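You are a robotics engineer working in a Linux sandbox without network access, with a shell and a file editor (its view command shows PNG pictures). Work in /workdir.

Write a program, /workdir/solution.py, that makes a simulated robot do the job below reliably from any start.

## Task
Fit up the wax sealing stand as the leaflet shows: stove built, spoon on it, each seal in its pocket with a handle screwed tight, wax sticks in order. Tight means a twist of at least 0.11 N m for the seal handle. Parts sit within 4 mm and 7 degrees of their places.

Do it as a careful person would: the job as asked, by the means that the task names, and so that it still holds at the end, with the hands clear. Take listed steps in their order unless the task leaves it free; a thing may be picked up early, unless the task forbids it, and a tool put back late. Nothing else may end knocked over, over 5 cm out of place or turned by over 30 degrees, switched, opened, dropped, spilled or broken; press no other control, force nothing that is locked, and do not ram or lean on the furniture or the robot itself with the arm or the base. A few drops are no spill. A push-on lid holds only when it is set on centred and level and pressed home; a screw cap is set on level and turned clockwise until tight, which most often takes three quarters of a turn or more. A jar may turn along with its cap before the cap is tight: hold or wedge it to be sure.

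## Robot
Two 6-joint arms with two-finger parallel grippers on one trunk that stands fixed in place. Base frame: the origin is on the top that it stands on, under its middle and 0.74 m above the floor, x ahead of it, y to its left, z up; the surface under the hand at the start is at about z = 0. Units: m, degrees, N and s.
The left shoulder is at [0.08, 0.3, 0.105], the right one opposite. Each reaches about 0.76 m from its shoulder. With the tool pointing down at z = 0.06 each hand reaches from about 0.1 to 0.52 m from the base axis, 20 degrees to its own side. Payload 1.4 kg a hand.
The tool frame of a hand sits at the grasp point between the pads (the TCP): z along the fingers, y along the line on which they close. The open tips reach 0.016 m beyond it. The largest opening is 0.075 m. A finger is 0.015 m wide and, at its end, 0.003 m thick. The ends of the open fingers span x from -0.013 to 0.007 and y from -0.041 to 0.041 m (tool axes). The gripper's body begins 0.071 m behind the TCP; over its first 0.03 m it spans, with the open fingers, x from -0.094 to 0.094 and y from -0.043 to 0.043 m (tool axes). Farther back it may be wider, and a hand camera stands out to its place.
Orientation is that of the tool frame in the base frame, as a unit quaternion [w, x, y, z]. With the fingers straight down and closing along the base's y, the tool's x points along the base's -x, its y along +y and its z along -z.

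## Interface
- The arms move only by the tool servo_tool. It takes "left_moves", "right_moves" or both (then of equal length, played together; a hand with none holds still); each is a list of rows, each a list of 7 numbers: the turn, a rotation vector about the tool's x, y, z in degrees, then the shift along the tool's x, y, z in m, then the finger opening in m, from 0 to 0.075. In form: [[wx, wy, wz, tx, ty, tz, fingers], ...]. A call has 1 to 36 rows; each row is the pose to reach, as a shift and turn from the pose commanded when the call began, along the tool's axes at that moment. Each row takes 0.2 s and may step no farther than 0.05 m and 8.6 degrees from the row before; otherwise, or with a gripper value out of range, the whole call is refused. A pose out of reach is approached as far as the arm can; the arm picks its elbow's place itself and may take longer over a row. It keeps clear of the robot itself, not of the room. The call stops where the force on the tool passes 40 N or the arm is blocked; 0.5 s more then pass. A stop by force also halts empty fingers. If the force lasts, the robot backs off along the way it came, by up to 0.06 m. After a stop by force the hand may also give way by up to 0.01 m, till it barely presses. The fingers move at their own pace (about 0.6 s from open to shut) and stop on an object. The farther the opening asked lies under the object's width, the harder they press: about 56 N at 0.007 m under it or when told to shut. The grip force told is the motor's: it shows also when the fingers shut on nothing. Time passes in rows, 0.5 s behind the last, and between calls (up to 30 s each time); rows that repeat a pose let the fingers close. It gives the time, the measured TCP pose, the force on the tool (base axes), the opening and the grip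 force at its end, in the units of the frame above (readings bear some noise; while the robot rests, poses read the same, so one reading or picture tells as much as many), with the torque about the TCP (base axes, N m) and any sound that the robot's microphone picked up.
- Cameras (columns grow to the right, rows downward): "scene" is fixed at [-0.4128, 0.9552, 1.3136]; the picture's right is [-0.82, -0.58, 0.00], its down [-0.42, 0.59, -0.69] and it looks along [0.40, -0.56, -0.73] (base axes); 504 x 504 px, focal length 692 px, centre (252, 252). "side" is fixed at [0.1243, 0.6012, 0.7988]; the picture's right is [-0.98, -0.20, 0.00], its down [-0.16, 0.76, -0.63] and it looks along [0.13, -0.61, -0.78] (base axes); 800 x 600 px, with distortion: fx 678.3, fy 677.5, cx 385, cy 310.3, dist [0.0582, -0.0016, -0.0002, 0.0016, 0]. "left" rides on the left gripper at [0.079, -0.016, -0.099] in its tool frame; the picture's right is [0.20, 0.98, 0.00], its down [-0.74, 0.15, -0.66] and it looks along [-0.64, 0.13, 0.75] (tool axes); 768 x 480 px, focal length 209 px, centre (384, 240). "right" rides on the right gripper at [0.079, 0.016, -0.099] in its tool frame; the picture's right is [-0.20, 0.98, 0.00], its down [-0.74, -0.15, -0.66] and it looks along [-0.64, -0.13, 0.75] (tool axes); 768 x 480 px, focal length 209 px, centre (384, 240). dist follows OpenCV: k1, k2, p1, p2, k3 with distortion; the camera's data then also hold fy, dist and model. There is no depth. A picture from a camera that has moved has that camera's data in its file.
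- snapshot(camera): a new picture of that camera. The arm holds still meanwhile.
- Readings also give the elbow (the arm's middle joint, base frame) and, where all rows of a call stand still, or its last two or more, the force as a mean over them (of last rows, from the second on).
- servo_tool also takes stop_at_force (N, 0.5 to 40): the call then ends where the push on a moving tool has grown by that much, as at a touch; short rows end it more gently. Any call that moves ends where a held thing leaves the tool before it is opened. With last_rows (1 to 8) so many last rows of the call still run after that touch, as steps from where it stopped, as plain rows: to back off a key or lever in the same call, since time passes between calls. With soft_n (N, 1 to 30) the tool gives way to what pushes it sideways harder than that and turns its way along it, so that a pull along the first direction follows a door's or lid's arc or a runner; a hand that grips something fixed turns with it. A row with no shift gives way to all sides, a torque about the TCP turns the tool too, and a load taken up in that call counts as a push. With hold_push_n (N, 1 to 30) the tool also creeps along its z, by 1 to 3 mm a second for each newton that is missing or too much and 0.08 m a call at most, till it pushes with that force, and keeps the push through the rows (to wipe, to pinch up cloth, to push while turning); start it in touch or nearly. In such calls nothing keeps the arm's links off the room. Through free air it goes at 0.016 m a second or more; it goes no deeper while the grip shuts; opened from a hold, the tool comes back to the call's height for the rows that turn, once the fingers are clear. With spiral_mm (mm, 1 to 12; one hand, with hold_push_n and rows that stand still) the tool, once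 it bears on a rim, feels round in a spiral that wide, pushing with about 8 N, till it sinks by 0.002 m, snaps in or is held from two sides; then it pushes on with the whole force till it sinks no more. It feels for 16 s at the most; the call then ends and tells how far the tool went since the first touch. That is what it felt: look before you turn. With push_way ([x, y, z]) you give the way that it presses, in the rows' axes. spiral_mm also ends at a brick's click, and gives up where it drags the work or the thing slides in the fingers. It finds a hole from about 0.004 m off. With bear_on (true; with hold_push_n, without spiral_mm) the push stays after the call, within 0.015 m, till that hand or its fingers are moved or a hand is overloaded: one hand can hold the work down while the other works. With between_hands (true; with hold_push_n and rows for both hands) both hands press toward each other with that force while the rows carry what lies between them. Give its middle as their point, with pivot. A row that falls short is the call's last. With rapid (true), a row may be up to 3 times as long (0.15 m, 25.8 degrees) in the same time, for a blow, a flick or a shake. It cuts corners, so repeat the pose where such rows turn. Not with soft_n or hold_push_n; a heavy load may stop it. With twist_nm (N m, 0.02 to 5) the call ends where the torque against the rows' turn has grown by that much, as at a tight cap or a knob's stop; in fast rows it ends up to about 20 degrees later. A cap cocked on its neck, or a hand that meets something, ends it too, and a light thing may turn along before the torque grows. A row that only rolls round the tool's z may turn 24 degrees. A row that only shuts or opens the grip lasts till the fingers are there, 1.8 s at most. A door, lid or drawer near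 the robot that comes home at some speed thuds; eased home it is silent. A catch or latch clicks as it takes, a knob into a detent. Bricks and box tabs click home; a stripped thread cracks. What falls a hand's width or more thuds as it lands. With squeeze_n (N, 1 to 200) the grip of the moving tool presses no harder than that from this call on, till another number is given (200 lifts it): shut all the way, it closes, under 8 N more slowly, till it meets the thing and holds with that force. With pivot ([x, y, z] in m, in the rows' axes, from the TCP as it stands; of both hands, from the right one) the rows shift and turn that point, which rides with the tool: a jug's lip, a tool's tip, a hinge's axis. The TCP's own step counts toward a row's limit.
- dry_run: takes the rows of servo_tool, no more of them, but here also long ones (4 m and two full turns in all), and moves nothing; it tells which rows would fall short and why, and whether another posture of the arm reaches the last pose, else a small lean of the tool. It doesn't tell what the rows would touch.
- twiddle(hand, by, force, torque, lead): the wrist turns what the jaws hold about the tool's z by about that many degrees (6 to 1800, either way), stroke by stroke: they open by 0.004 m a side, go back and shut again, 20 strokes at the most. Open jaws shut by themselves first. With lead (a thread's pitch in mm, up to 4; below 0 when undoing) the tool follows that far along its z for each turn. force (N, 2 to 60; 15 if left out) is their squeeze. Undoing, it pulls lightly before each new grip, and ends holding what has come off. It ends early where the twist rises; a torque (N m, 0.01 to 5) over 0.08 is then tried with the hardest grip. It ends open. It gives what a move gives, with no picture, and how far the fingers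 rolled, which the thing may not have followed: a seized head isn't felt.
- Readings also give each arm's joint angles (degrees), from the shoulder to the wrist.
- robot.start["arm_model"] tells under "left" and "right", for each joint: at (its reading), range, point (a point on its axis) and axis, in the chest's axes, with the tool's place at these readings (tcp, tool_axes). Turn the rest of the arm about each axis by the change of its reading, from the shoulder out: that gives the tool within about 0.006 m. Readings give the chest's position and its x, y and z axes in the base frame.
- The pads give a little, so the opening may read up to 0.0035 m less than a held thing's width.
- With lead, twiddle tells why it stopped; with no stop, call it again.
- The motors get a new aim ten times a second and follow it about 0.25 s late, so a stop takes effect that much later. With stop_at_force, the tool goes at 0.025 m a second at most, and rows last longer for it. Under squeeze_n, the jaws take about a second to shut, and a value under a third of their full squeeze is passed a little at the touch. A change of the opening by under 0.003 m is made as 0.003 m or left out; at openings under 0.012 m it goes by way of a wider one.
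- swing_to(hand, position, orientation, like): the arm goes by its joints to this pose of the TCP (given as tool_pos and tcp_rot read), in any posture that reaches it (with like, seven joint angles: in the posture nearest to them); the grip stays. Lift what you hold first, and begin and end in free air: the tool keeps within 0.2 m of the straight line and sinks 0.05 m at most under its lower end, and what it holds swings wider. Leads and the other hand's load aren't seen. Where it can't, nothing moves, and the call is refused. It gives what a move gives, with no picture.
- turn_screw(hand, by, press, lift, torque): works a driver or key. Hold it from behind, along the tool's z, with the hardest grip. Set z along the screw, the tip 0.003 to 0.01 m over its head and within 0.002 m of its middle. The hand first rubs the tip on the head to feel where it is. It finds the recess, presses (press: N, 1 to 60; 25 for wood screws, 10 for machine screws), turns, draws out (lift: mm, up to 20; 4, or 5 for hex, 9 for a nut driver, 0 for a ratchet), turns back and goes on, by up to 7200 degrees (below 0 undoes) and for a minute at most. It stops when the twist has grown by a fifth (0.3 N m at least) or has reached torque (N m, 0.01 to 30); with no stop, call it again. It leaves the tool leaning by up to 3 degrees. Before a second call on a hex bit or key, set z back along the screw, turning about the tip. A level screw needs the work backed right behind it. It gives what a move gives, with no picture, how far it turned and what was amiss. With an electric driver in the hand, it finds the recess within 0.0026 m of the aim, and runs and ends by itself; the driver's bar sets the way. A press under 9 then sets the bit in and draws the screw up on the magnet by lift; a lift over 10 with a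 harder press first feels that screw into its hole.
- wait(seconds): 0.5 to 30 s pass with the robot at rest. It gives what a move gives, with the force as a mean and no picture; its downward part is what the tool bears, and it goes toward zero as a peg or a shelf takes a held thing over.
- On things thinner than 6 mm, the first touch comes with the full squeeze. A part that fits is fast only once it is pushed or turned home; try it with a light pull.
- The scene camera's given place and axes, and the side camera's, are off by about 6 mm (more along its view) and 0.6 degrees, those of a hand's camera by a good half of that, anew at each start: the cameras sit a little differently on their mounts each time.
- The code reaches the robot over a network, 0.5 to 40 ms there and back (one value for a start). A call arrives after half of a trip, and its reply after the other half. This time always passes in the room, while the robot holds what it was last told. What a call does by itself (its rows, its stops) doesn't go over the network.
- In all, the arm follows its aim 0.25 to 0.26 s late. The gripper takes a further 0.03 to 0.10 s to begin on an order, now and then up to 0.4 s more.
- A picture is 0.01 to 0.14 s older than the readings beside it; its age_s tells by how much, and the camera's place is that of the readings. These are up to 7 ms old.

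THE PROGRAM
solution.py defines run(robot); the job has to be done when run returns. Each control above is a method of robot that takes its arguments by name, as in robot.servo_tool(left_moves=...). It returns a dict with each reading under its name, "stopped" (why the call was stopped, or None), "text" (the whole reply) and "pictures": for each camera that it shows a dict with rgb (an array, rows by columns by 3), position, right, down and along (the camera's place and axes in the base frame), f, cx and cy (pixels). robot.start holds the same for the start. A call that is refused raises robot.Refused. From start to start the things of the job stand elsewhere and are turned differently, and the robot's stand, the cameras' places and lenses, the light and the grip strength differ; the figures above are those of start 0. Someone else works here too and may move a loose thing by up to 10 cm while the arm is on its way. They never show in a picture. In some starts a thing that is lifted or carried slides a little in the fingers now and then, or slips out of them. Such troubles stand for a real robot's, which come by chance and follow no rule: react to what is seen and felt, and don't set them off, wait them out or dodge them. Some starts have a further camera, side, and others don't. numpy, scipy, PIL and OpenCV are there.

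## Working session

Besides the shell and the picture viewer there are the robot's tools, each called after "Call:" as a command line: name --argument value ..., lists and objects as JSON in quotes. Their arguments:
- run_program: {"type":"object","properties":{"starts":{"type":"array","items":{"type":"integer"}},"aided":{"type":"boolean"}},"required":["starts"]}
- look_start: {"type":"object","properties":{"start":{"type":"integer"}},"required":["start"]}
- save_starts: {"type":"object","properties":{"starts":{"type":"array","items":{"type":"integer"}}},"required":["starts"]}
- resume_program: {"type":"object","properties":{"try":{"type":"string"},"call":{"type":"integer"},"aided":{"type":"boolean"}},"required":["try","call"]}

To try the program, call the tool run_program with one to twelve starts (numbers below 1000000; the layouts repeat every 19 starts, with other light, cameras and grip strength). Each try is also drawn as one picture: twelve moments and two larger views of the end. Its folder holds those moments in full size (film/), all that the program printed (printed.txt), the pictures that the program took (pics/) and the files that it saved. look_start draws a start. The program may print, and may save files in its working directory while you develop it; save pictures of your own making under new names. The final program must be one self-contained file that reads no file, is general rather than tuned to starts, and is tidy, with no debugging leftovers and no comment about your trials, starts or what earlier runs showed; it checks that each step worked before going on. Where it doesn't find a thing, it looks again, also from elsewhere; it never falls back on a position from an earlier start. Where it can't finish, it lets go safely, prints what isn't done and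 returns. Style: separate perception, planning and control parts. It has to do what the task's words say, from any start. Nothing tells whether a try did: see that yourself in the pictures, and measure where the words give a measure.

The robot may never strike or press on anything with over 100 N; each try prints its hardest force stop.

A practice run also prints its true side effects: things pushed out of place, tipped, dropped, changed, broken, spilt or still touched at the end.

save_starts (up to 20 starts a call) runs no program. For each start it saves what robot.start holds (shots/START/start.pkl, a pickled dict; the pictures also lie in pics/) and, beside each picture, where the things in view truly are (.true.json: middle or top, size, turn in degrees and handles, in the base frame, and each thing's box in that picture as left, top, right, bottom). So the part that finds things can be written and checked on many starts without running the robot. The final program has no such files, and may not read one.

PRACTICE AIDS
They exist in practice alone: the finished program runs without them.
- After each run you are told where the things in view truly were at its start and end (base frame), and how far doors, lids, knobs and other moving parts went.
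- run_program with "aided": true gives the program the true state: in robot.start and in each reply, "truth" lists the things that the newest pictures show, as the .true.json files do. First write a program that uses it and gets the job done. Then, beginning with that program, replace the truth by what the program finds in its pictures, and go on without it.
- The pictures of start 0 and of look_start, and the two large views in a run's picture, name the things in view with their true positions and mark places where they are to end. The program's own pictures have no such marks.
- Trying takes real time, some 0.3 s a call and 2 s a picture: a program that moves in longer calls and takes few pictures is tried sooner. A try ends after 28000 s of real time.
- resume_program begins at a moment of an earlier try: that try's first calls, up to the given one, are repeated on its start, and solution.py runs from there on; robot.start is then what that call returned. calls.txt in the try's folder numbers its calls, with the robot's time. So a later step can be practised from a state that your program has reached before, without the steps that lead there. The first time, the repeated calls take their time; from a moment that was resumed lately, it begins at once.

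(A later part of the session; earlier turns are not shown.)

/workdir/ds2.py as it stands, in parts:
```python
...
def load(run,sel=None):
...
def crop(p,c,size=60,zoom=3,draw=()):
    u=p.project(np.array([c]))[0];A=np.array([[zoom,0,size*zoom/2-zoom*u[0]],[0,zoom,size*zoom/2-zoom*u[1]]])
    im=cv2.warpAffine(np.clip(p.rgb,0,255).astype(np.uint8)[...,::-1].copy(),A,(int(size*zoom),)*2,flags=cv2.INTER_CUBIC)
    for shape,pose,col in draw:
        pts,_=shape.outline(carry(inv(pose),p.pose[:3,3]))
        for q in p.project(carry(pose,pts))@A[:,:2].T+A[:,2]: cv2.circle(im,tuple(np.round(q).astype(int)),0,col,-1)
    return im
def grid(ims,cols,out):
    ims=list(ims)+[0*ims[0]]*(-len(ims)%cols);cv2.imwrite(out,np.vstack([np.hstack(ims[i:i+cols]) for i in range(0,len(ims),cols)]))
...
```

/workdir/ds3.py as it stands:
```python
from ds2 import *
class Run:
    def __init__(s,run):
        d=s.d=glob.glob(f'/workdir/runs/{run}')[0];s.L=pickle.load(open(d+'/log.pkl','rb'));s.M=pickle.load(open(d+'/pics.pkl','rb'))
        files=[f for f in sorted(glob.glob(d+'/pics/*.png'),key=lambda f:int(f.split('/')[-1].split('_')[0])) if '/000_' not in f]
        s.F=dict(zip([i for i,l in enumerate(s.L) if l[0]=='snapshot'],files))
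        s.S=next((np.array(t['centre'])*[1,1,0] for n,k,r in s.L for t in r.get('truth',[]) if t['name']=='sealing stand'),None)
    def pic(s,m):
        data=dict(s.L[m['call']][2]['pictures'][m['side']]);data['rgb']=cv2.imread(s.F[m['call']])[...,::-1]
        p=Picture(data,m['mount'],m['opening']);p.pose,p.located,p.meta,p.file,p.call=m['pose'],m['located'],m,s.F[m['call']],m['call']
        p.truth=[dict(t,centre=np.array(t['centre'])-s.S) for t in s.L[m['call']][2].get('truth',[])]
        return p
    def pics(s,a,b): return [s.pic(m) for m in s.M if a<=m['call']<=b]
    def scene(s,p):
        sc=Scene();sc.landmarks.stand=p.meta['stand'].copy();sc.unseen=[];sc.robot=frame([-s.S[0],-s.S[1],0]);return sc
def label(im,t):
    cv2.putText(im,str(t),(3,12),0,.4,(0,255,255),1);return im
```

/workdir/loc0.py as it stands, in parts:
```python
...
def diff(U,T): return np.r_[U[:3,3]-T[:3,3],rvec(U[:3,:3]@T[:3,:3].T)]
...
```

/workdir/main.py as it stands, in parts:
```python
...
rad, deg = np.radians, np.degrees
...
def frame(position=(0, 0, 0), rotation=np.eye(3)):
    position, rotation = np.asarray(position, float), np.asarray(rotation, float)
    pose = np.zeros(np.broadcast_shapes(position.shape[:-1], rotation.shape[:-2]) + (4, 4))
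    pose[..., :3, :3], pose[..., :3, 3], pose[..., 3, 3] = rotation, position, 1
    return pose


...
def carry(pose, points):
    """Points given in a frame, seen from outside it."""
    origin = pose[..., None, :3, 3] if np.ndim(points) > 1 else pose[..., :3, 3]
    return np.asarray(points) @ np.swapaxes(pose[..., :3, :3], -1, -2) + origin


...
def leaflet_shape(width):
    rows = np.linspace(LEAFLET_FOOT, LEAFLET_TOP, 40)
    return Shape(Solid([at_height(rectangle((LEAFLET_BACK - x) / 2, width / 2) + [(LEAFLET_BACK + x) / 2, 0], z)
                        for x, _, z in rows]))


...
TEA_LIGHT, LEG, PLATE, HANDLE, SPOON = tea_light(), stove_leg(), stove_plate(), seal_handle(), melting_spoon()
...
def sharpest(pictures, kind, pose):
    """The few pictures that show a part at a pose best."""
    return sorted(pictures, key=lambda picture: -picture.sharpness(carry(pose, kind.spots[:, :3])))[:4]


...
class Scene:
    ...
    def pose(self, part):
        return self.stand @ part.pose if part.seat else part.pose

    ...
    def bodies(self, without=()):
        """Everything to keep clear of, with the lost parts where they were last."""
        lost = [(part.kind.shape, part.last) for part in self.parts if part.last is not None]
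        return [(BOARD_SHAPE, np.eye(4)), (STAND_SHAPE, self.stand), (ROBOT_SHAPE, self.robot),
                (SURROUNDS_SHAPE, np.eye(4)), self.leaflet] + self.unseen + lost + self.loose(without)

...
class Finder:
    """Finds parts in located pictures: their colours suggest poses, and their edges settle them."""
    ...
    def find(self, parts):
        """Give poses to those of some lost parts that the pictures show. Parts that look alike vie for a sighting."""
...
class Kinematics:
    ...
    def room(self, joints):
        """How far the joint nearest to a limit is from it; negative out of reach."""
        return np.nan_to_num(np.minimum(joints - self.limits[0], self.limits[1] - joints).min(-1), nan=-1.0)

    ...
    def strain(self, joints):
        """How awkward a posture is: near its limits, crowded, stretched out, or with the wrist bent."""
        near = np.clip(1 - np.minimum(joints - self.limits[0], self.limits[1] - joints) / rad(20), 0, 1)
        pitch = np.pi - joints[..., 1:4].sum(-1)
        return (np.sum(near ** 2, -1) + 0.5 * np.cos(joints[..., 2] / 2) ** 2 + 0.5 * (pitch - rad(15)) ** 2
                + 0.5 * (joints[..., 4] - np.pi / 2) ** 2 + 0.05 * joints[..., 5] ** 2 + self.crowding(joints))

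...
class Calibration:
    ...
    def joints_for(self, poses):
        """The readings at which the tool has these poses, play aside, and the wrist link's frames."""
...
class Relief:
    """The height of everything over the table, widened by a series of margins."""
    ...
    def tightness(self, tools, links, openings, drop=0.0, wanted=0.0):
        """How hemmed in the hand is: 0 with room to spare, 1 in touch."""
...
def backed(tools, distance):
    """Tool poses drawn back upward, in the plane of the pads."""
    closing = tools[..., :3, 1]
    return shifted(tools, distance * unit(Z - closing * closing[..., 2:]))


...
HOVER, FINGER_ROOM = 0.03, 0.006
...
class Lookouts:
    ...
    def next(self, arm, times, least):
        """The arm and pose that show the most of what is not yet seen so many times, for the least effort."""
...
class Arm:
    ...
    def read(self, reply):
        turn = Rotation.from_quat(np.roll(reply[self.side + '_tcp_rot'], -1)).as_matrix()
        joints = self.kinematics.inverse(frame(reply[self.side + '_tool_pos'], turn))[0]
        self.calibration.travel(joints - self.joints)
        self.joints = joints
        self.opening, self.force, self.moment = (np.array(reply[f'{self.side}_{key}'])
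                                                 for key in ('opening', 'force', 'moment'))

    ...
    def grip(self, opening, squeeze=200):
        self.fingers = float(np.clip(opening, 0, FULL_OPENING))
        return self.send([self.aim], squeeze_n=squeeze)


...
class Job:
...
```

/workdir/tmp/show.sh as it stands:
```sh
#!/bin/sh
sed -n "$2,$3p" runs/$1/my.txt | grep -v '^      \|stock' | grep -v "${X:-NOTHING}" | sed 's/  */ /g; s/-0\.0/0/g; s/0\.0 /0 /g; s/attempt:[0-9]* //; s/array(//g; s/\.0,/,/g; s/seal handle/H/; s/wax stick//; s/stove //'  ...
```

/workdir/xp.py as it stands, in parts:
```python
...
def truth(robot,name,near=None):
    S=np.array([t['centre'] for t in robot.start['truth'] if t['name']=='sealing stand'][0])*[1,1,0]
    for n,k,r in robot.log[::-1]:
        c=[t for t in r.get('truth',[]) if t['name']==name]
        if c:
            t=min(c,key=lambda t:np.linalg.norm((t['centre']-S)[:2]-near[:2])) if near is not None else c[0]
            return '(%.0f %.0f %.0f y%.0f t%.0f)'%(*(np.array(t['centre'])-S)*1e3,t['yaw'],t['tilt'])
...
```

View /workdir/runs/019_start52/film.png

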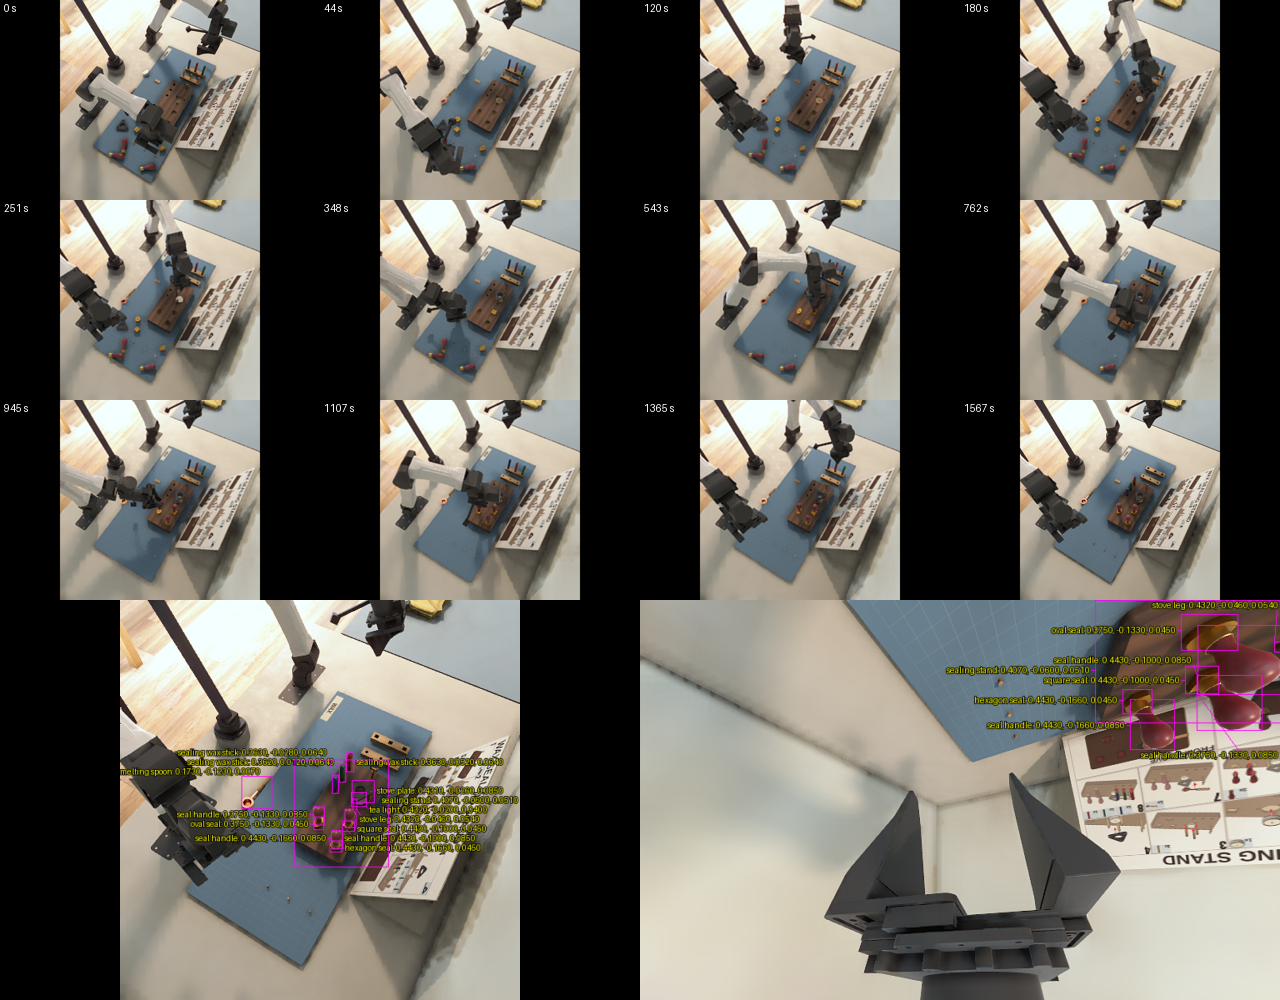

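```bash
cd /workdir && W=150 tmp/show.sh 019_start52 250 345; grep -n 'melting spoon' runs/019_start52/my.txt | head -20 | cut -c1-200
```

```text
 stroke 3.33 -0.6 0.2 -0.4 | 0 0.2 0.1 0.0246 0.05 [-0. 0.3 1.1] (36 -106 85 y-62 t0)
 stroke 3.75 -0.2 0 -0.8 | 0 0.1 0 0.0246 0.17 [0. 0.3 1.1] (35 -106 85 y-158 t1)
 stroke 4.17 -0.7 0.1 0.5 | 0 -0.1 0.1 0.0249 0.27 [-0. 0.3 1. ] (36 -106 85 y-158 t0)
 track H -0.2 -0.5 -0.1 | -0.3 0.2 0 242 0.64
H right 2.42 [[-2, 40, 75, 60, 102, -40.0], [24, -19, 163, -43, 83, 0.0]] t 925/495
 track H 0.1 -0.1 0 | 0 0 0.4 120 0.62
 pick 0.03 0.1 -2.4 -1.1 | 0.2 -0.2 -0.9 [ 0 13 0 13 136]
 track H 0.1 -0.1 0 | 0 0 0.4 241 0.60
 pick 0.012 0.4 0.3 -1.2 | 0.1 -0.1 0 [ 0 14 0 7 116]
 track H 0.1 -0.2 0 | 0 0 0.5 362 0.61
 pick 0 0.6 2.1 2.1 | 0.1 -0.1 0.2 [ 0 14 0 7 114]
 track H 0.1 -0.2 -0.1 | 0 0 0.5 483 0.62
 pick 0 0.6 2.2 2.1 | 0.1 -0.1 0.2 [ 0 14 0 5 115]
 track H 0.1 -0.2 -0.1 | 0 0 0.5 484 0.61
 pick 0 0.6 2.3 2.1 | 0.1 -0.1 0.2 [ 0 14 0 3 113]
 gripped 0.0246 0.026
 in hand -0.8 -0.3 2.4 | 0.1 -3.0 -0.2 92 0.45 0.58 2.6 0.0246 DOUBT T(0 0 -0 t84/85)
 in hand -1.6 -0.3 3.8 | 0.1 -4.0 -0.2 92 0.43 0.64 4.3 0.0246 DOUBT T(0 1 -0 t8/8)
 WITNESS 2 [-48. 138. -55.] 0.3 0 0.1 | 0 -1.0 0 189 0.37 0.42 T(1 1 1 t7/8)
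 in hand -1.9 -0.2 3.5 | 0 -2.8 -0.1 92 0.46 0.66 4.1 0.0246 DOUBT T(0 1 1 t8/9)
 hover -150 0.1 -0.8 0.4 | -0.2 0.1 -0.3 [ 1 10 0 2 23] [-0.1 0.4 1.4]
 in hand -1.9 -0.3 3.6 | 0.1 -2.9 -0.2 92 0.47 0.67 4.2 0.0246 DOUBT T(-0 1 -0 t9/10)
 WITNESS 2 [-56. 154. -62.] -0.7 -0.1 0.6 | 0 -0.4 -0.1 189 0.46 0.47 T(0 0 -1 t9/10)
 in hand -1.2 -0.2 3.1 | 0 -2.6 -0.1 92 0.50 0.66 3.4 0.0246 DOUBT T(0 1 0 t7/8)
 hover -120 1.6 0.6 3.1 | 0.6 -0.9 -0.2 [ 0 10 0 1 16] [-0.1 0.4 1.5]
 in hand -1.2 -0.2 2.9 | 0 -2.4 -0.1 92 0.49 0.63 3.2 0.0246 DOUBT T(0 1 0 t9/11)
 WITNESS 2 [-46. 147. -56.] -0.1 -0.3 -0.2 | 0.1 0.3 -0.2 191 0.45 0.47 T(-1 1 -1 t9/11)
 in hand -1.2 0 3.7 | 0 -3.2 0 92 0.52 0.68 3.9 0.0246 DOUBT T(0 0 1 t8/9)
 hover -180 -0.7 -0.4 -0.7 | 0 0.2 0 [ 0 6 0 1 22] [-0.1 0.5 1.5]
 in hand -1.2 -0.3 3.3 | 0.1 -2.9 -0.2 93 0.53 0.71 3.6 0.0246 DOUBT T(-0 0 0 t8/8)
 WITNESS 2 [-67. 122. -55.] 0.9 -0.1 -1.2 | 0 0.8 0 189 0.41 0.44 T(-1 -0 0 t8/8)
 in hand -2.1 -0.2 4.6 | 0 -3.8 -0.1 93 0.56 0.71 5.2 0.0246 DOUBT T(-1 -0 -0 t8/8)
 hover -90 0.3 -0.6 0.2 | 0 -0.2 -0.2 [ 0 4 0 0 10] [-0.1 0.5 1.8]
 in hand -2.1 -0.1 4.5 | 0 -3.7 -0.1 92 0.54 0.64 5.1 0.0246 DOUBT T(-0 1 -0 t9/9)
 WITNESS 2 [-42. 155. -47.] -0.9 -0.2 1.2 | 0 -0.4 -0.1 194 0.48 0.52 T(-0 1 -1 t9/9)
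 in hand -1.2 -0.1 3.5 | 0 -3.3 -0.1 93 0.48 0.67 3.8 0.0246 DOUBT T(0 -1 1 t8/8)
 hover 150 0.2 -0.7 1.4 | 0.2 -0.5 0.2 [ 0 1 0 1 25] [-0.1 0.5 1.9]
TROUBLE the H does not go in t 1030/560 fill:2271 place:2157 insert:2152
 in hand -1.6 -0.1 4.9 | 0 -3.3 -0.1 93 0.46 0.65 5.2 0.0246 DOUBT T(0 0 -1 t84/86)
 survey 1 0.24 2 0
 survey 33 0.28 3 0
 seek 0.13 [('H', [-137., -56., 20.]), '(-136 -56 20 y57 t85)')]
 survey 4 0.24 3 0
 track H -0.2 -0.5 0.4 | -0.8 0.2 0 336 0.63
 track H -0.4 -0.3 0.9 | -0.2 0.2 0 238 0.59
 track H 0 0 -0.1 | 0 0.1 -0.4 384 0.54
 track oval seal -0.1 -0.2 0.1 | 0.2 0 0.2 191 0.82
H right 1.36 [[67, 12, 128, 47, 121, -79.0], [25, -13, 135, 9, 85, -2.0]] t 1069/582
 track H 0.1 0 0 | 0 0 0 101 0.63
 pick 0.03 0.4 0.3 0.7 | 0.5 0 -0.2 [ 36 22 64 3 262]
 track H 0.3 0.1 0.1 | 0 0 0.4 204 0.62
 pick 0.012 0.4 0 0.5 | 0.1 0.1 -0.5 [ 36 24 28 1 254]
 track H 0.2 0 0.1 | 0 0 0.2 307 0.62
 pick 0 -1.1 -0.4 0.4 | 0 -0.2 0.3 [ 36 17 19 1 253]
 gripped 0.0241 0.026
 in hand 0.5 -0.3 0 | 0.2 0.3 -0.1 72 0.65 0.67 0.6 0.0241 T(0 -0 -1 t85/85)
 in hand 0.3 -0.1 0 | 0.1 0.2 0 72 0.56 0.61 0.4 0.0241 T(-0 0 -0 t8/8)
 in hand 0 -0.1 0.5 | 0 -1.4 0 72 0.51 0.58 1.5 0.0241 T(0 0 0 t8/8)
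 hover -150 0.3 -0.4 0.8 | -0.2 -0.2 0.5 [ 33 29 7 7 139] [-0.1 0.3 1.3]
 in hand 0.1 -0.2 0 | 0.1 0 0 72 0.59 0.59 0.2 0.0241 T(-1 1 -0 t0/1)
 felt -1.4 -0.4 -3.6 | -0.1 0.4 0.2 [-1.6 -0.3 3.5] [-0.1 0.3 1.4]
 in hand 0.1 -0.1 0 | 0 0 0 72 0.56 0.56 0.2 0.0241 T(-0 -0 -0 t0/1)
 down -1.1 -0.2 -3.7 | 0 0.2 0.2 [-1.2 0.9 3.8] [-0.1 0.2 1.8]
 track H -0.3 0 0.9 | 0.3 0.3 0 217 0.67
 seated True (-32 -73 90 y-85 t0)
 route cost 74.7
 strokes right 21 [[19, 17, 88, 73, 58, -81.0], [34, 17, 88, 73, 118, 81.0]]
 stroke 0.00 -0.7 -0.3 0.7 | -0.1 -0.1 0.1 0.0246 0.02 [-0.1 0.2 1.4] (-32 -73 89 y124 t0)
 stroke 0.42 -0.2 -0.2 0 | -0.1 0 0.1 0.0246 01 [-0.1 0.2 2.1] (-33 -74 89 y-25 t1)
 stroke 0.83 0.4 -0.7 -0.8 | 0 0 -0.1 0.0246 0.01 [-0.1 0.2 2. ] (-33 -73 88 y-174 t1)
 stroke 1.25 0.2 1.3 -0.7 | 0.1 0 0.1 0.0246 01 [-0.2 0.2 1.9] (-33 -73 88 y37 t1)
 stroke 1.67 -0.5 1.0 -0.2 | -0.2 0 0.1 0.0246 02 [-0.2 0.2 2. ] (-33 -73 87 y-113 t1)
 stroke 2.08 -0.4 0 0.4 | 0 0 -0.1 0.0246 0.00 [-0.2 0.2 1.9] (-32 -73 87 y96 t0)
 stroke 2.50 -0.3 0.6 -0.8 | 0 0.2 0.1 0.0246 0.00 [-0.1 0.2 1.8] (-32 -73 86 y-54 t0)
 stroke 2.92 0.8 0.9 1.1 | 0 0 0.1 0.0246 0.00 [-0.1 0.2 2.1] (-33 -73 86 y156 t1)
 stroke 3.33 -1.3 -0.5 -0.4 | 0.2 0.1 0 0.0246 0.01 [-0.1 0.2 1.9] (-32 -73 85 y6 t0)
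 stroke 3.75 0.9 0.7 0.9 | 0.1 -0.2 0.3 0.0246 0.09 [-0.2 0.2 1.6] (-33 -73 85 y-90 t1)
 stroke 4.17 -0.5 0 -0.1 | 0 0.1 0.1 0.0244 0.25 [-0.2 0.2 1.3] (-32 -73 85 y-90 t0)
 track H -0.4 0.1 -0.3 | 0.1 0.4 0 246 0.68
 survey 1 0.24 2 0
 track melting spoon 0.4 0.2 0.1 | 0.1 0.2 0.1 297 0.59
TROUBLE there is no way to take the melting spoon to its place t 1316/679 fill:2267 plan:2262
 survey 1 0.24 2 0
 track melting spoon 0 0.1 0.1 | 0 0.1 -0.1 328 0.69
 survey 1 0.24 2 0
 track melting spoon -0.2 0 0 | 0.1 0 -0.2 334 0.60
TROUBLE there is no way to take the melting spoon to its place t 1330/689 fill:2267 plan:2262
 survey 1 0.24 2 0
 track melting spoon 0.2 0 0.1 | 0 0.1 0.2 331 0.62
 survey 1 0.24 2 0
 track melting spoon 0 0 0.1 | 0 0 0.1 329 0.61
TROUBLE there is no way to take the melting spoon to its place t 1343/701 fill:2267 plan:2262
 survey 1 0.24 2 0
 track melting spoon 0 0 0 | 0 0.1 0 289 0.67
red  left 1.16 [[18, 7, 107, 38, 101, 15.0], [44, 14, 96, 49, 112, 40.0]] t 1350/708
12:      melting spoon [-234.  -63.    6.] [-0.1 -0.3  0.9] 724 0.61 0.55 False
13:      melting spoon [-236.  -83.    7.] [-0.1 -0.   1. ] 733 0.22 0.30 True
14:      melting spoon [-227.  -19.   16.] [-0.1 -0.   1. ] 701 0.13 -0.09 True
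24:stock [('red wax stick', array([ 15., 265.,  54.]), '(15 265 54 y-90 t0)'), ('green wax stick', array([ 60., 265.,  54.]), '(60 265 54 y-90 t0)'), ('blue wax stick', array([-30., 265.,  54.]), '(-3
331:    track melting spoon 0.4 0.2 0.1 | 0.1 0.2 0.1 297 0.59
332:TROUBLE there is no way to take the melting spoon to its place t 1316/679 attempt:2281 fill:2267 plan:2262
334:    track melting spoon 0.0 0.1 0.1 | 0.0 0.1 -0.1 328 0.69
336:    track melting spoon -0.2 0.0 0.0 | 0.1 0.0 -0.2 334 0.60
337:TROUBLE there is no way to take the melting spoon to its place t 1330/689 attempt:2281 fill:2267 plan:2262
339:    track melting spoon 0.2 -0.0 0.1 | 0.0 0.1 0.2 331 0.62
341:    track melting spoon 0.0 -0.0 0.1 | 0.0 0.0 0.1 329 0.61
342:TROUBLE there is no way to take the melting spoon to its place t 1343/701 attempt:2281 fill:2267 plan:2262
344:    track melting spoon 0.0 0.0 0.0 | 0.0 0.1 0.0 289 0.67
440:    track melting spoon 0.1 -0.3 -0.2 | 0.0 0.1 0.1 715 0.44
442:END ['melting spoon'] 1567/845
```

```bash
cd /workdir && cat ds2.py; grep -n 'melting spoon' runs/019_start56/my.txt | head -20 | cut -c1-200
```

```text
import sys,pickle,glob,json
sys.path.insert(0,'/workdir')
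from main import *
import main
main.log=lambda *a:print(*a)
def load(run,sel=None):
    d=glob.glob(f'/workdir/runs/{run}*')[0];L=pickle.load(open(d+'/log.pkl','rb'));M=pickle.load(open(d+'/pics.pkl','rb'))
    files=[f for f in sorted(glob.glob(d+'/pics/*.png'),key=lambda f:int(f.split('/')[-1].split('_')[0])) if '/000_' not in f]
    snaps=[i for i,l in enumerate(L) if l[0]=='snapshot'];assert len(files)==len(snaps),(len(files),len(snaps));F=dict(zip(snaps,files));P=[]
    for n,m in enumerate(M):
        if sel is not None and n not in sel: continue
        data=dict(L[m['call']][2]['pictures'][m['side']]);data['rgb']=cv2.imread(F[m['call']])[...,::-1]
        p=Picture(data,m['mount'],m['opening']);p.pose,p.located,p.meta,p.file,p.n=m['pose'],m['located'],m,F[m['call']],n;P.append(p)
    T={}
    for n,k,r in L:
        for t in r.get('truth',[]): T.setdefault((t['name'],)+tuple(np.round(np.array(t['centre'][:2])/.01)),t)
    S=[np.array(t['centre'])*[1,1,0] for t in T.values() if t['name']=='sealing stand']
    return P,[dict(t,centre=np.array(t['centre'])-S[0]) for t in T.values()] if S else []
RUNS=['017_start%d'%i for i in (22,24,27,28,29,31,33,37)]
def crop(p,c,size=60,zoom=3,draw=()):
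    u=p.project(np.array([c]))[0];A=np.array([[zoom,0,size*zoom/2-zoom*u[0]],[0,zoom,size*zoom/2-zoom*u[1]]])
    im=cv2.warpAffine(np.clip(p.rgb,0,255).astype(np.uint8)[...,::-1].copy(),A,(int(size*zoom),)*2,flags=cv2.INTER_CUBIC)
    for shape,pose,col in draw:
        pts,_=shape.outline(carry(inv(pose),p.pose[:3,3]))
        for q in p.project(carry(pose,pts))@A[:,:2].T+A[:,2]: cv2.circle(im,tuple(np.round(q).astype(int)),0,col,-1)
    return im
def grid(ims,cols,out):
    ims=list(ims)+[0*ims[0]]*(-len(ims)%cols);cv2.imwrite(out,np.vstack([np.hstack(ims[i:i+cols]) for i in range(0,len(ims),cols)]))
KINDS={k.name:k for k in [TEA_LIGHT,PLATE,HANDLE,SPOON,LEG,*SEALS.values(),*STICKS.values()]}
def gt(): return {**pickle.load(open('/workdir/tmp/gt0.pkl','rb')),**pickle.load(open('/workdir/tmp/gt1.pkl','rb'))}
12:      melting spoon [-216.  203.   11.] [ 0.  -0.4  0.9] 662 0.71 0.72 False
22:stock [('red wax stick', array([ 15., 265.,  54.]), '(15 265 54 y-90 t0)'), ('green wax stick', array([ 60., 265.,  54.]), '(60 265 54 y-90 t0)'), ('blue wax stick', array([-30., 265.,  54.]), '(-3
290:    track melting spoon 0.0 -0.1 -0.1 | -0.2 -0.1 0.1 348 0.65
291:TROUBLE there is no way to take the melting spoon to its place t 1092/551 attempt:2281 fill:2267 plan:2262
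293:    track melting spoon -0.1 0.0 0.1 | -0.1 -0.0 -0.1 301 0.74
295:    track melting spoon 0.0 0.1 -0.0 | 0.0 -0.0 0.0 305 0.77
296:TROUBLE there is no way to take the melting spoon to its place t 1106/561 attempt:2281 fill:2267 plan:2262
298:    track melting spoon -0.0 -0.0 0.2 | -0.0 0.0 0.0 297 0.78
300:    track melting spoon 0.0 0.1 0.0 | 0.1 0.0 -0.0 300 0.78
301:TROUBLE there is no way to take the melting spoon to its place t 1120/570 attempt:2281 fill:2267 plan:2262
303:    track melting spoon 0.1 -0.0 0.0 | -0.2 -0.0 0.0 301 0.80
368:    track melting spoon 0.1 -0.4 -0.1 | -0.0 -0.0 0.3 478 0.51
370:END ['melting spoon'] 1262/660
```

```bash
cd /workdir && cat > tmp/mkscene.py <<'E'
from ds3 import *
import offplan
def scene_of(run,n=None):
    R=Run(run);f=f'/workdir/tmp/scene_{run}.pkl'
    try: poses=pickle.load(open(f,'rb'))
    except Exception:
        first=next(i for i,l in enumerate(R.L) if 'squeeze_n' in l[1])
        M=[m for m in R.M if m['call']<first and m['opening']>.07 and m['located']][1:]
        P=[R.pic(m) for m in M];sc=R.scene(P[-1]);lg=main.log;main.log=lambda *a:0
        Finder(sc,P).find(sc.parts);main.log=lg;poses=[(p.pose,p.doubt) for p in sc.parts];pickle.dump(poses,open(f,'wb'))
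    class r: start=R.L[0][2]
    job=Job(r);sc=job.scene
    for p,(a,b) in zip(sc.parts,poses): p.pose,p.doubt=a,b
    for a in job.worker.arms: a.calibration.state[:2]=a.kinematics.base-R.S[:2];a.joints=a.kinematics.parked
    sc.robot=frame([-R.S[0],-R.S[1],0]);sc.leaflet=leaflet_shape(.435),frame([0,-.02,0]);sc.unseen=[]
    return R,job
E
cat > tmp/s1.py <<'E'
from mkscene import *
ims=[]
for run in ['019_start52','019_start56']:
    R,job=scene_of(run);sc=job.scene;p=next(p for p in sc.parts if p.kind is SPOON);print(run,R.S);print(np.round(p.pose,3).tolist())
    c=carry(p.pose,SPOON.middle)
    M=sorted([m for m in R.M if not m['load']],key=lambda m:np.linalg.norm(m['pose'][:3,3]-c))[:8]
    P=sharpest([R.pic(m) for m in M],SPOON,p.pose)[:3]
    ims+=[crop(q,c,160,2.5,[(SPOON.shape,p.pose,(0,255,0))]) for q in P]
    rl=Relief(sc.bodies([p]))
    for arm in job.worker.arms:
        tools=p.pose@SPOON.grasps.tools
        j,links=arm.calibration.joints_for(tools);room=arm.kinematics.room(j);ab=arm.kinematics.room(arm.calibration.joints_for(backed(tools,HOVER))[0])
        ok=(room>rad(3))&(ab>rad(2));print(arm.side,len(tools),'reach',ok.sum(),'lean',(ok&(np.abs(tools[:,2,1])<.7)).sum())
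        if ok.any():
            t=rl.tightness(tools[ok],links[ok],np.full(ok.sum(),.024));s=arm.kinematics.strain(j[ok])
            print('  tight',np.sort(t)[:10].round(2).tolist(),'strain',np.sort(s)[:10].round(2).tolist(), 'both',sorted(zip(t.round(2).tolist(),s.round(1).tolist()))[:8])
grid(ims,3,'tmp/a.png')
E
./py tmp/s1.py
```

```text
019_start52 [ 0.4 -0.1  0. ]
[[0.057, -0.946, -0.319, -0.233], [0.996, 0.034, 0.078, -0.106], [-0.063, -0.323, 0.944, 0.001], [0.0, 0.0, 0.0, 1.0]]
right 252 reach 123 lean 98
  tight [1.17, 1.17, 1.17, 1.17, 1.17, 1.17, 1.17, 1.17, 1.17, 1.17] strain [0.06, 0.07, 0.07, 0.07, 0.09, 0.09, 0.09, 0.09, 0.1, 0.1] both [(1.17, 0.1), (1.17, 0.1), (1.17, 0.1), (1.17, 0.1), (1.17, 0.1), (1.17, 0.1), (1.17, 0.1), (1.17, 0.1)]
left 252 reach 99 lean 76
  tight [1.17, 1.17, 1.17, 1.17, 1.17, 1.17, 1.17, 1.17, 1.17, 1.17] strain [0.2, 0.21, 0.21, 0.22, 0.22, 0.22, 0.23, 0.23, 0.23, 0.23] both [(1.17, 0.2), (1.17, 0.2), (1.17, 0.2), (1.17, 0.2), (1.17, 0.2), (1.17, 0.2), (1.17, 0.2), (1.17, 0.2)]
019_start56 [0.4 0.  0. ]
[[0.971, -0.212, -0.113, -0.256], [0.239, 0.897, 0.372, 0.19], [0.023, -0.388, 0.921, 0.002], [0.0, 0.0, 0.0, 1.0]]
right 252 reach 20 lean 20
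  tight [1.17, 1.17, 1.17, 1.17, 1.17, 1.17, 1.17, 1.17, 1.17, 1.17] strain [0.54, 0.58, 0.58, 0.8, 0.84, 1.23, 1.62, 1.75, 2.19, 2.41] both [(1.17, 0.5), (1.17, 0.6), (1.17, 0.6), (1.17, 0.8), (1.17, 0.8), (1.17, 1.2), (1.17, 1.6), (1.17, 1.8)]
left 252 reach 131 lean 103
  tight [0.8, 1.05, 1.17, 1.17, 1.17, 1.17, 1.17, 1.17, 1.17, 1.17] strain [0.14, 0.17, 0.2, 0.2, 0.21, 0.21, 0.23, 0.23, 0.29, 0.29] both [(0.8, 0.4), (1.05, 2.9), (1.17, 0.1), (1.17, 0.2), (1.17, 0.2), (1.17, 0.2), (1.17, 0.2), (1.17, 0.2)]
```

View /workdir/tmp/a.png

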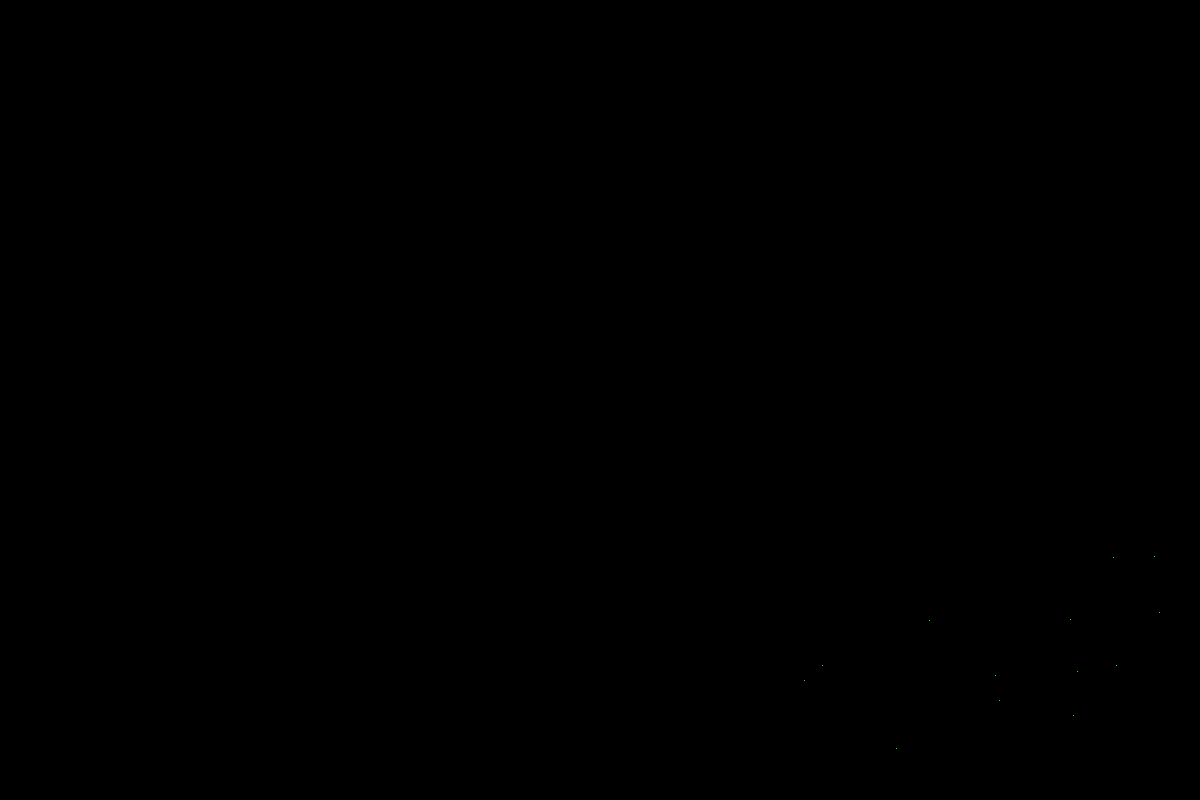

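```bash
cd /workdir && cat >> ds3.py <<'E'
def views_of(R,c,n=3,a=0,b=9999,pred=lambda m:True):
    def key(m):
        l=carry(inv(m['pose']),c);u=208.7*l[:2]/max(l[2],1e-3)
        return np.linalg.norm(l)+(l[2]<.03 or abs(u[0])>330 or u[1]<-200 or u[1]>60)*9
    return [R.pic(m) for m in sorted([m for m in R.M if a<=m['call']<=b and pred(m)],key=key)[:n]]
E
python - <<'E'
s=open('/workdir/tmp/s1.py').read()
a=s.index('    M=sorted');b=s.index('    ims+=')
open('/workdir/tmp/s1.py','w').write(s[:a]+'    P=views_of(R,c,6)[::2]\n'+s[b:])
E
./py tmp/s1.py >/dev/null
```

```text
(no output)
```

View /workdir/tmp/a.png

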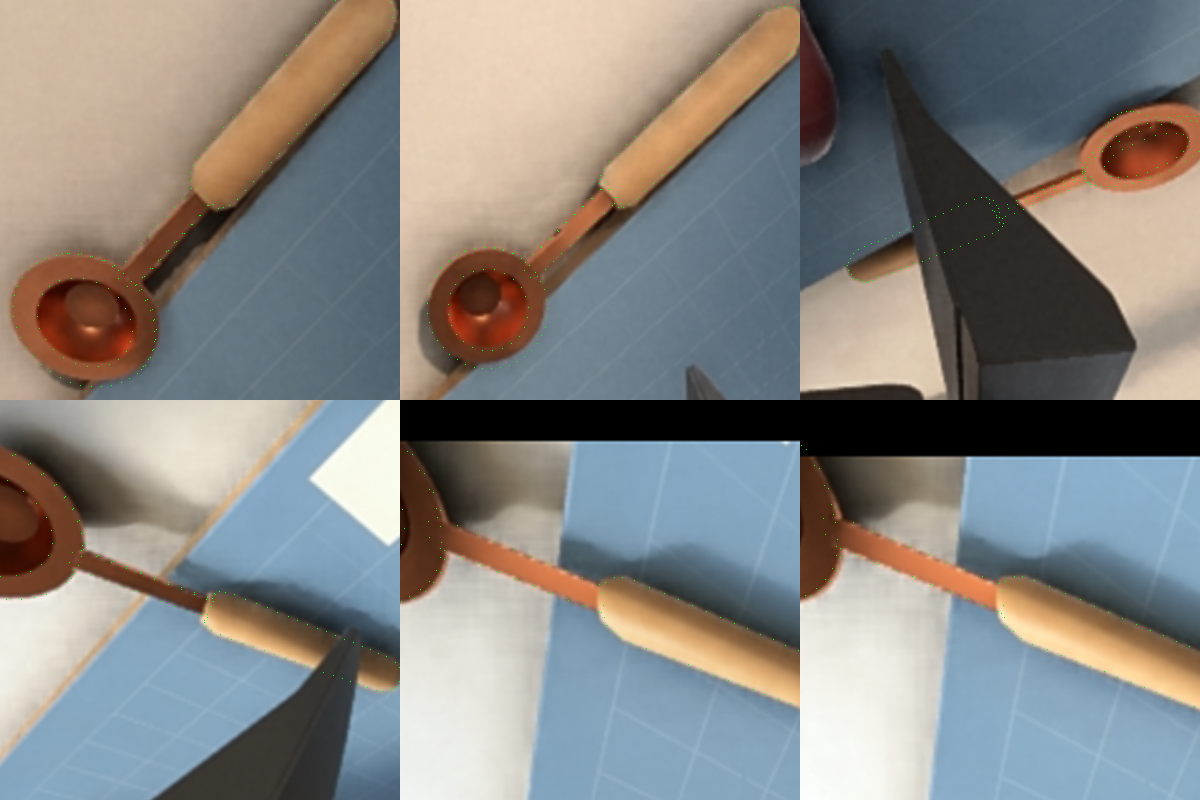

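```bash
cd /workdir && W=150 tmp/show.sh 019_start52 390 416; cat > tmp/s2.py <<'E'
from ds3 import *
R=Run('019_start52')
for i in range(783,800):
    n,k,r=R.L[i];print(i,n,{a:(len(b) if isinstance(b,list) else b) for a,b in k.items()},r.get('time_s'),r.get('left_tool_pos'),r.get('left_opening'),r.get('left_gripper_force'),[ (np.round((np.array(t['centre'])-R.S)*1e3).tolist(),t['tilt']) for t in r.get('truth',[]) if 'stick' in t['name']], [l for l in r['text'].split('\n') if 'ound' in l or 'thud' in l])
E
./py tmp/s2.py
```

```text
 in hand 0.2 0.3 -0.1 | -0.1 0.1 0.1 30 0.41 0.41 0.4 0.0104 T(-0 0 0 t0/0)
 down -0.6 1.0 -19.8 | 0.3 0.2 0.2 [ 0.1 -1.4 3. ] [-0.1 0.3 1.7]
 track green  -0.4 0 0 | 0 0 -0.3 130 0.58
 seated True (-45 72 64 y-180 t0)
blue  left 1.23 [[20, -2, 117, 38, 102, 17.0], [43, 27, 78, 55, 70, -43.0]] t 1457/781
 track blue  0 -0.1 0 | 0 0 0.2 91 0.65
 pick 0.03 0.2 1.2 0.6 | 0.1 -0.2 0.5 [ 4 14 77 32 127]
 track blue  0 -0.1 0 | 0 0 0.5 178 0.66
 pick 0.012 -0.4 -1.6 0.5 | -0.4 0 -0.2 [ 3 9 65 32 131]
 track blue  0 -0.1 0 | 0 0 0.7 261 0.65
 pick 0 0.9 -0.1 0.8 | 0.1 -0.3 -0.2 [ 0 9 65 32 134]
 gripped 0.0101 0.011
 in hand -0.1 0.2 0.1 | -0.1 -0.1 0 72 0.65 0.66 0.2 0.0101 T(-0 -0 0 t1/0)
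 STOP stopped in row 15 (left hand): the held thing left the tool; the commanded pose is now the measured one 0 [-1.5 0.9 -2.5]
TROUBLE stopped in row 15 (left hand): the held thing left the tool; the commanded pose is now the measured one t 1474/791 fill:2271 place:2157 insert
 survey 3 0.24 2 0
 track red  -0.2 0.1 -0.1 | -0.1 0 -0.4 167 0.66
 track green  -0.5 -0.1 -0.1 | -0.2 0.1 0 157 0.64
 survey 34 0.28 3 0
 seek 0.13 [('blue ', [-75., 195., 54.]), '(-75 195 54 y-135 t0)')]
blue  left 1.17 [[29, -5, 120, 38, 84, -14.0], [43, 27, 78, 55, 70, -43.0]] t 1486/799
 track blue  0 -0.1 0 | 0 0 0 114 0.67
 pick 0.03 -1.9 -2.7 0.4 | -0.4 -0.1 -0.6 [ 12 5 100 29 264]
783 snapshot {'camera': 'left'} None None None None [([-44.0, 112.0, 64.0], 0), ([-45.0, 72.0, 64.0], 0), ([-30.0, 265.0, 54.0], 0)] []
784 servo_tool {'left_moves': 5} 1464.6 [0.378, 0.204, 0.1014] 0.0244 0.1 [([-44.0, 112.0, 64.0], 0), ([-45.0, 72.0, 64.0], 0), ([-30.0, 265.0, 54.0], 0)] []
785 snapshot {'camera': 'left'} None None None None [([-44.0, 112.0, 64.0], 0), ([-45.0, 72.0, 64.0], 0), ([-30.0, 265.0, 54.0], 0)] []
786 servo_tool {'left_moves': 5} 1466.1 [0.3793, 0.2061, 0.0899] 0.0244 0.0 [([-44.0, 112.0, 64.0], 0), ([-45.0, 72.0, 64.0], 0), ([-30.0, 265.0, 54.0], 0)] []
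787 snapshot {'camera': 'left'} None None None None [([-44.0, 112.0, 64.0], 0), ([-45.0, 72.0, 64.0], 0), ([-30.0, 265.0, 54.0], 0)] []
788 servo_tool {'left_moves': 1, 'squeeze_n': 25} 1467.7 [0.3793, 0.2062, 0.0897] 0.0101 23.8 [([-44.0, 112.0, 64.0], 0), ([-45.0, 72.0, 64.0], 0), ([-30.0, 265.0, 54.0], 0)] []
789 servo_tool {'left_moves': 8} 1469.9 [0.3786, 0.2071, 0.1203] 0.0101 24.1 [([-44.0, 112.0, 64.0], 0), ([-45.0, 72.0, 64.0], 0), ([-31.0, 266.0, 84.0], 0)] []
790 snapshot {'camera': 'left'} None None None None [([-44.0, 112.0, 64.0], 0), ([-45.0, 72.0, 64.0], 0), ([-31.0, 266.0, 84.0], 0)] []
791 servo_tool {'left_moves': 30} 1474.0 [0.3347, 0.1064, 0.2171] 0.0 9.1 [([-44.0, 112.0, 64.0], 0), ([-45.0, 72.0, 64.0], 0), ([-76.0, 194.0, 54.0], 1)] ['heard: thud']
792 servo_tool {'left_moves': 1, 'squeeze_n': 25} 1474.8 [0.3351, 0.1066, 0.2171] 0.0 9.6 [([-44.0, 112.0, 64.0], 0), ([-45.0, 72.0, 64.0], 0), ([-75.0, 195.0, 54.0], 0)] []
793 servo_tool {'left_moves': 1, 'squeeze_n': 200} 1475.7 [0.3352, 0.1068, 0.217] 0.0119 0.1 [([-44.0, 112.0, 64.0], 0), ([-45.0, 72.0, 64.0], 0), ([-75.0, 195.0, 54.0], 0)] []
794 servo_tool {'left_moves': 13} 1479.1 [0.3155, 0.0521, 0.1473] 0.0745 0.0 [([-44.0, 112.0, 64.0], 0), ([-45.0, 72.0, 64.0], 0), ([-75.0, 195.0, 54.0], 0)] []
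795 snapshot {'camera': 'left'} None None None None [([-44.0, 112.0, 64.0], 0), ([-45.0, 72.0, 64.0], 0), ([-75.0, 195.0, 54.0], 0)] []
796 servo_tool {'left_moves': 11} 1482.1 [0.4277, 0.0988, 0.1466] 0.0745 0.0 [([-44.0, 112.0, 64.0], 0), ([-45.0, 72.0, 64.0], 0), ([-75.0, 195.0, 54.0], 0)] []
797 snapshot {'camera': 'left'} None None None None [([-44.0, 112.0, 64.0], 0), ([-45.0, 72.0, 64.0], 0), ([-75.0, 195.0, 54.0], 0)] []
798 servo_tool {'left_moves': 15} 1486.3 [0.3504, 0.2285, 0.1511] 0.0745 0.0 [([-44.0, 112.0, 64.0], 0), ([-45.0, 72.0, 64.0], 0), ([-75.0, 195.0, 54.0], 0)] []
799 snapshot {'camera': 'left'} None None None None [([-44.0, 112.0, 64.0], 0), ([-45.0, 72.0, 64.0], 0), ([-75.0, 195.0, 54.0], 0)] []
```

```bash
cd /workdir && cat > tmp/s3.py <<'E'
import pickle,sys,numpy as np,collections
for run in sys.argv[1:]:
    L=pickle.load(open(f'/workdir/runs/{run}/log.pkl','rb'))[1:]
    w=np.diff([l[2]['wall'] for l in L]);D=collections.defaultdict(list)
    for l,d in zip(L[1:],w): D[l[0]].append(d)
    rows=sum(len(l[1].get('left_moves') or l[1].get('right_moves') or []) for l in L if l[0]=='servo_tool')
    print(run,'%.0f'%w.sum(),rows,{k:(len(v),'%.0f'%sum(v),'%.1f'%np.median(v)) for k,v in D.items()})
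    S=[(len(l[1].get('left_moves') or l[1].get('right_moves')),d) for l,d in zip(L[1:],w) if l[0]=='servo_tool'];S=np.array(S)
    print([ (a,'%.1f'%np.median(S[(S[:,0]>=a)&(S[:,0]<b),1])) for a,b in [(1,2),(2,7),(7,12),(12,20),(20,30),(30,37)]], list(L[5][2].get('pictures',{})),list(next(l for l in L if l[0]=='servo_tool')[2].get('pictures',{})))
E
./py tmp/s3.py 019_start47 019_start52 018_start1; du -sh runs; df -h /workdir | tail -1
```

```text
019_start47 2542 5348 {'servo_tool': (430, '2056', '3.0'), 'snapshot': (263, '422', '1.5'), 'dry_run': (37, '63', '0.8')}
[(1, '1.7'), (2, '2.3'), (7, '2.9'), (12, '4.6'), (20, '7.7'), (30, '10.9')] ['left'] []
019_start52 2884 5831 {'servo_tool': (498, '2306', '2.9'), 'snapshot': (304, '544', '1.7'), 'dry_run': (42, '35', '0.7')}
[(1, '1.7'), (2, '2.0'), (7, '2.8'), (12, '4.1'), (20, '6.5'), (30, '13.4')] ['left'] []
018_start1 4134 8492 {'servo_tool': (694, '3292', '3.2'), 'snapshot': (524, '805', '1.4'), 'dry_run': (36, '37', '0.9')}
[(1, '2.0'), (2, '2.2'), (7, '2.9'), (12, '3.9'), (20, '7.5'), (30, '13.7')] ['left'] []
3.0G	runs
/dev/vda        252G  4.9G   77G   6% /
```

```bash
cd /workdir && cat > tmp/s4.py <<'E'
import numpy as np,tools_cam
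np.set_printoptions(suppress=True,linewidth=200)
for i in range(19):
    T=tools_cam.truth(i);T=list(T.values()) if isinstance(T,dict) else T
    S=[np.array(t['centre']) for t in T if t['name'] in('sealing stand',)]
    S=S[0] if S else np.array([t['centre'] for t in T if 'board' in t['name']][0])+[.06,0,0]
    s='%d S(%.0f %.0f) '%(i,*S[:2]*1e3)
    for n in ['tea light','stove plate','melting spoon','seal handle']:
        s+=n.split()[-1][:2]+' '.join('(%.0f %.0f t%.0f)'%(*(np.array(t['centre'])[:2]-(S[:2] if n=='seal handle' else 0))*1e3,t['tilt']) for t in T if t['name']==n)+' '
    print(s)
E
./py tmp/s4.py
```

```text
0 S(357 -10) li(249 320 t0) pl(158 71 t0) sp(125 -116 t2) ha(-92 -361 t84) (67 -334 t85) (113 -284 t97) 
1 S(407 40) li(244 298 t0) pl(169 55 t10) sp(286 180 t4) ha(-83 -244 t85) (-41 -226 t85) (-9 -325 t85) 
2 S(407 40) li(281 291 t0) pl(271 -162 t0) sp(199 233 t5) ha(-84 -329 t84) (-39 -240 t85) (-11 -306 t84) 
3 S(407 -60) li(183 124 t0) pl(192 -142 t0) sp(260 -118 t4) ha(-66 -351 t85) (0 -335 t85) (15 -255 t85) 
4 S(407 40) li(232 371 t0) pl(231 74 t0) sp(261 180 t4) ha(-91 -279 t85) (12 -369 t86) (73 -351 t85) 
5 S(407 -60) li(210 222 t0) pl(190 -11 t0) sp(226 116 t4) ha(-68 -361 t84) (129 -246 t94) (151 -295 t85) 
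6 S(357 -60) li(230 -67 t0) pl(145 -109 t0) sp(191 70 t4) ha(-57 -327 t85) (-18 -225 t85) (11 -340 t85) 
7 S(407 40) li(224 243 t0) pl(205 -102 t0) sp(192 60 t4) ha(-90 -316 t85) (-8 -359 t85) (40 -293 t85) 
8 S(407 40) li(217 158 t0) pl(199 59 t0) sp(181 -72 t10) ha(-72 -263 t85) (17 -226 t85) (83 -333 t84) 
9 S(357 -10) li(147 243 t0) pl(118 109 t16) sp(185 -62 t4) ha(-35 -237 t84) (-16 -318 t84) (53 -307 t84) 
10 S(407 -10) li(300 310 t0) pl(169 -60 t14) sp(186 163 t39) ha(-53 -326 t84) (54 -300 t85) (108 -324 t101) 
11 S(407 -10) li(289 201 t0) pl(257 -310 t0) sp(170 91 t3) ha(-37 -353 t84) (59 -363 t85) (102 -315 t77) 
12 S(357 -110) li(230 63 t0) pl(123 11 t15) sp(170 170 t4) ha(-13 -260 t85) (-11 -341 t85) (113 -249 t95) Traceback (most recent call last):
  File "/workdir/tmp/s4.py", line 6, in <module>
    S=S[0] if S else np.array([t['centre'] for t in T if 'board' in t['name']][0])+[.06,0,0]
                              ~~~~~~~~~~~~~~~~~~~~~~~~~~~~~~~~~~~~~~~~~~~~~~~~^^^
IndexError: list index out of range
```

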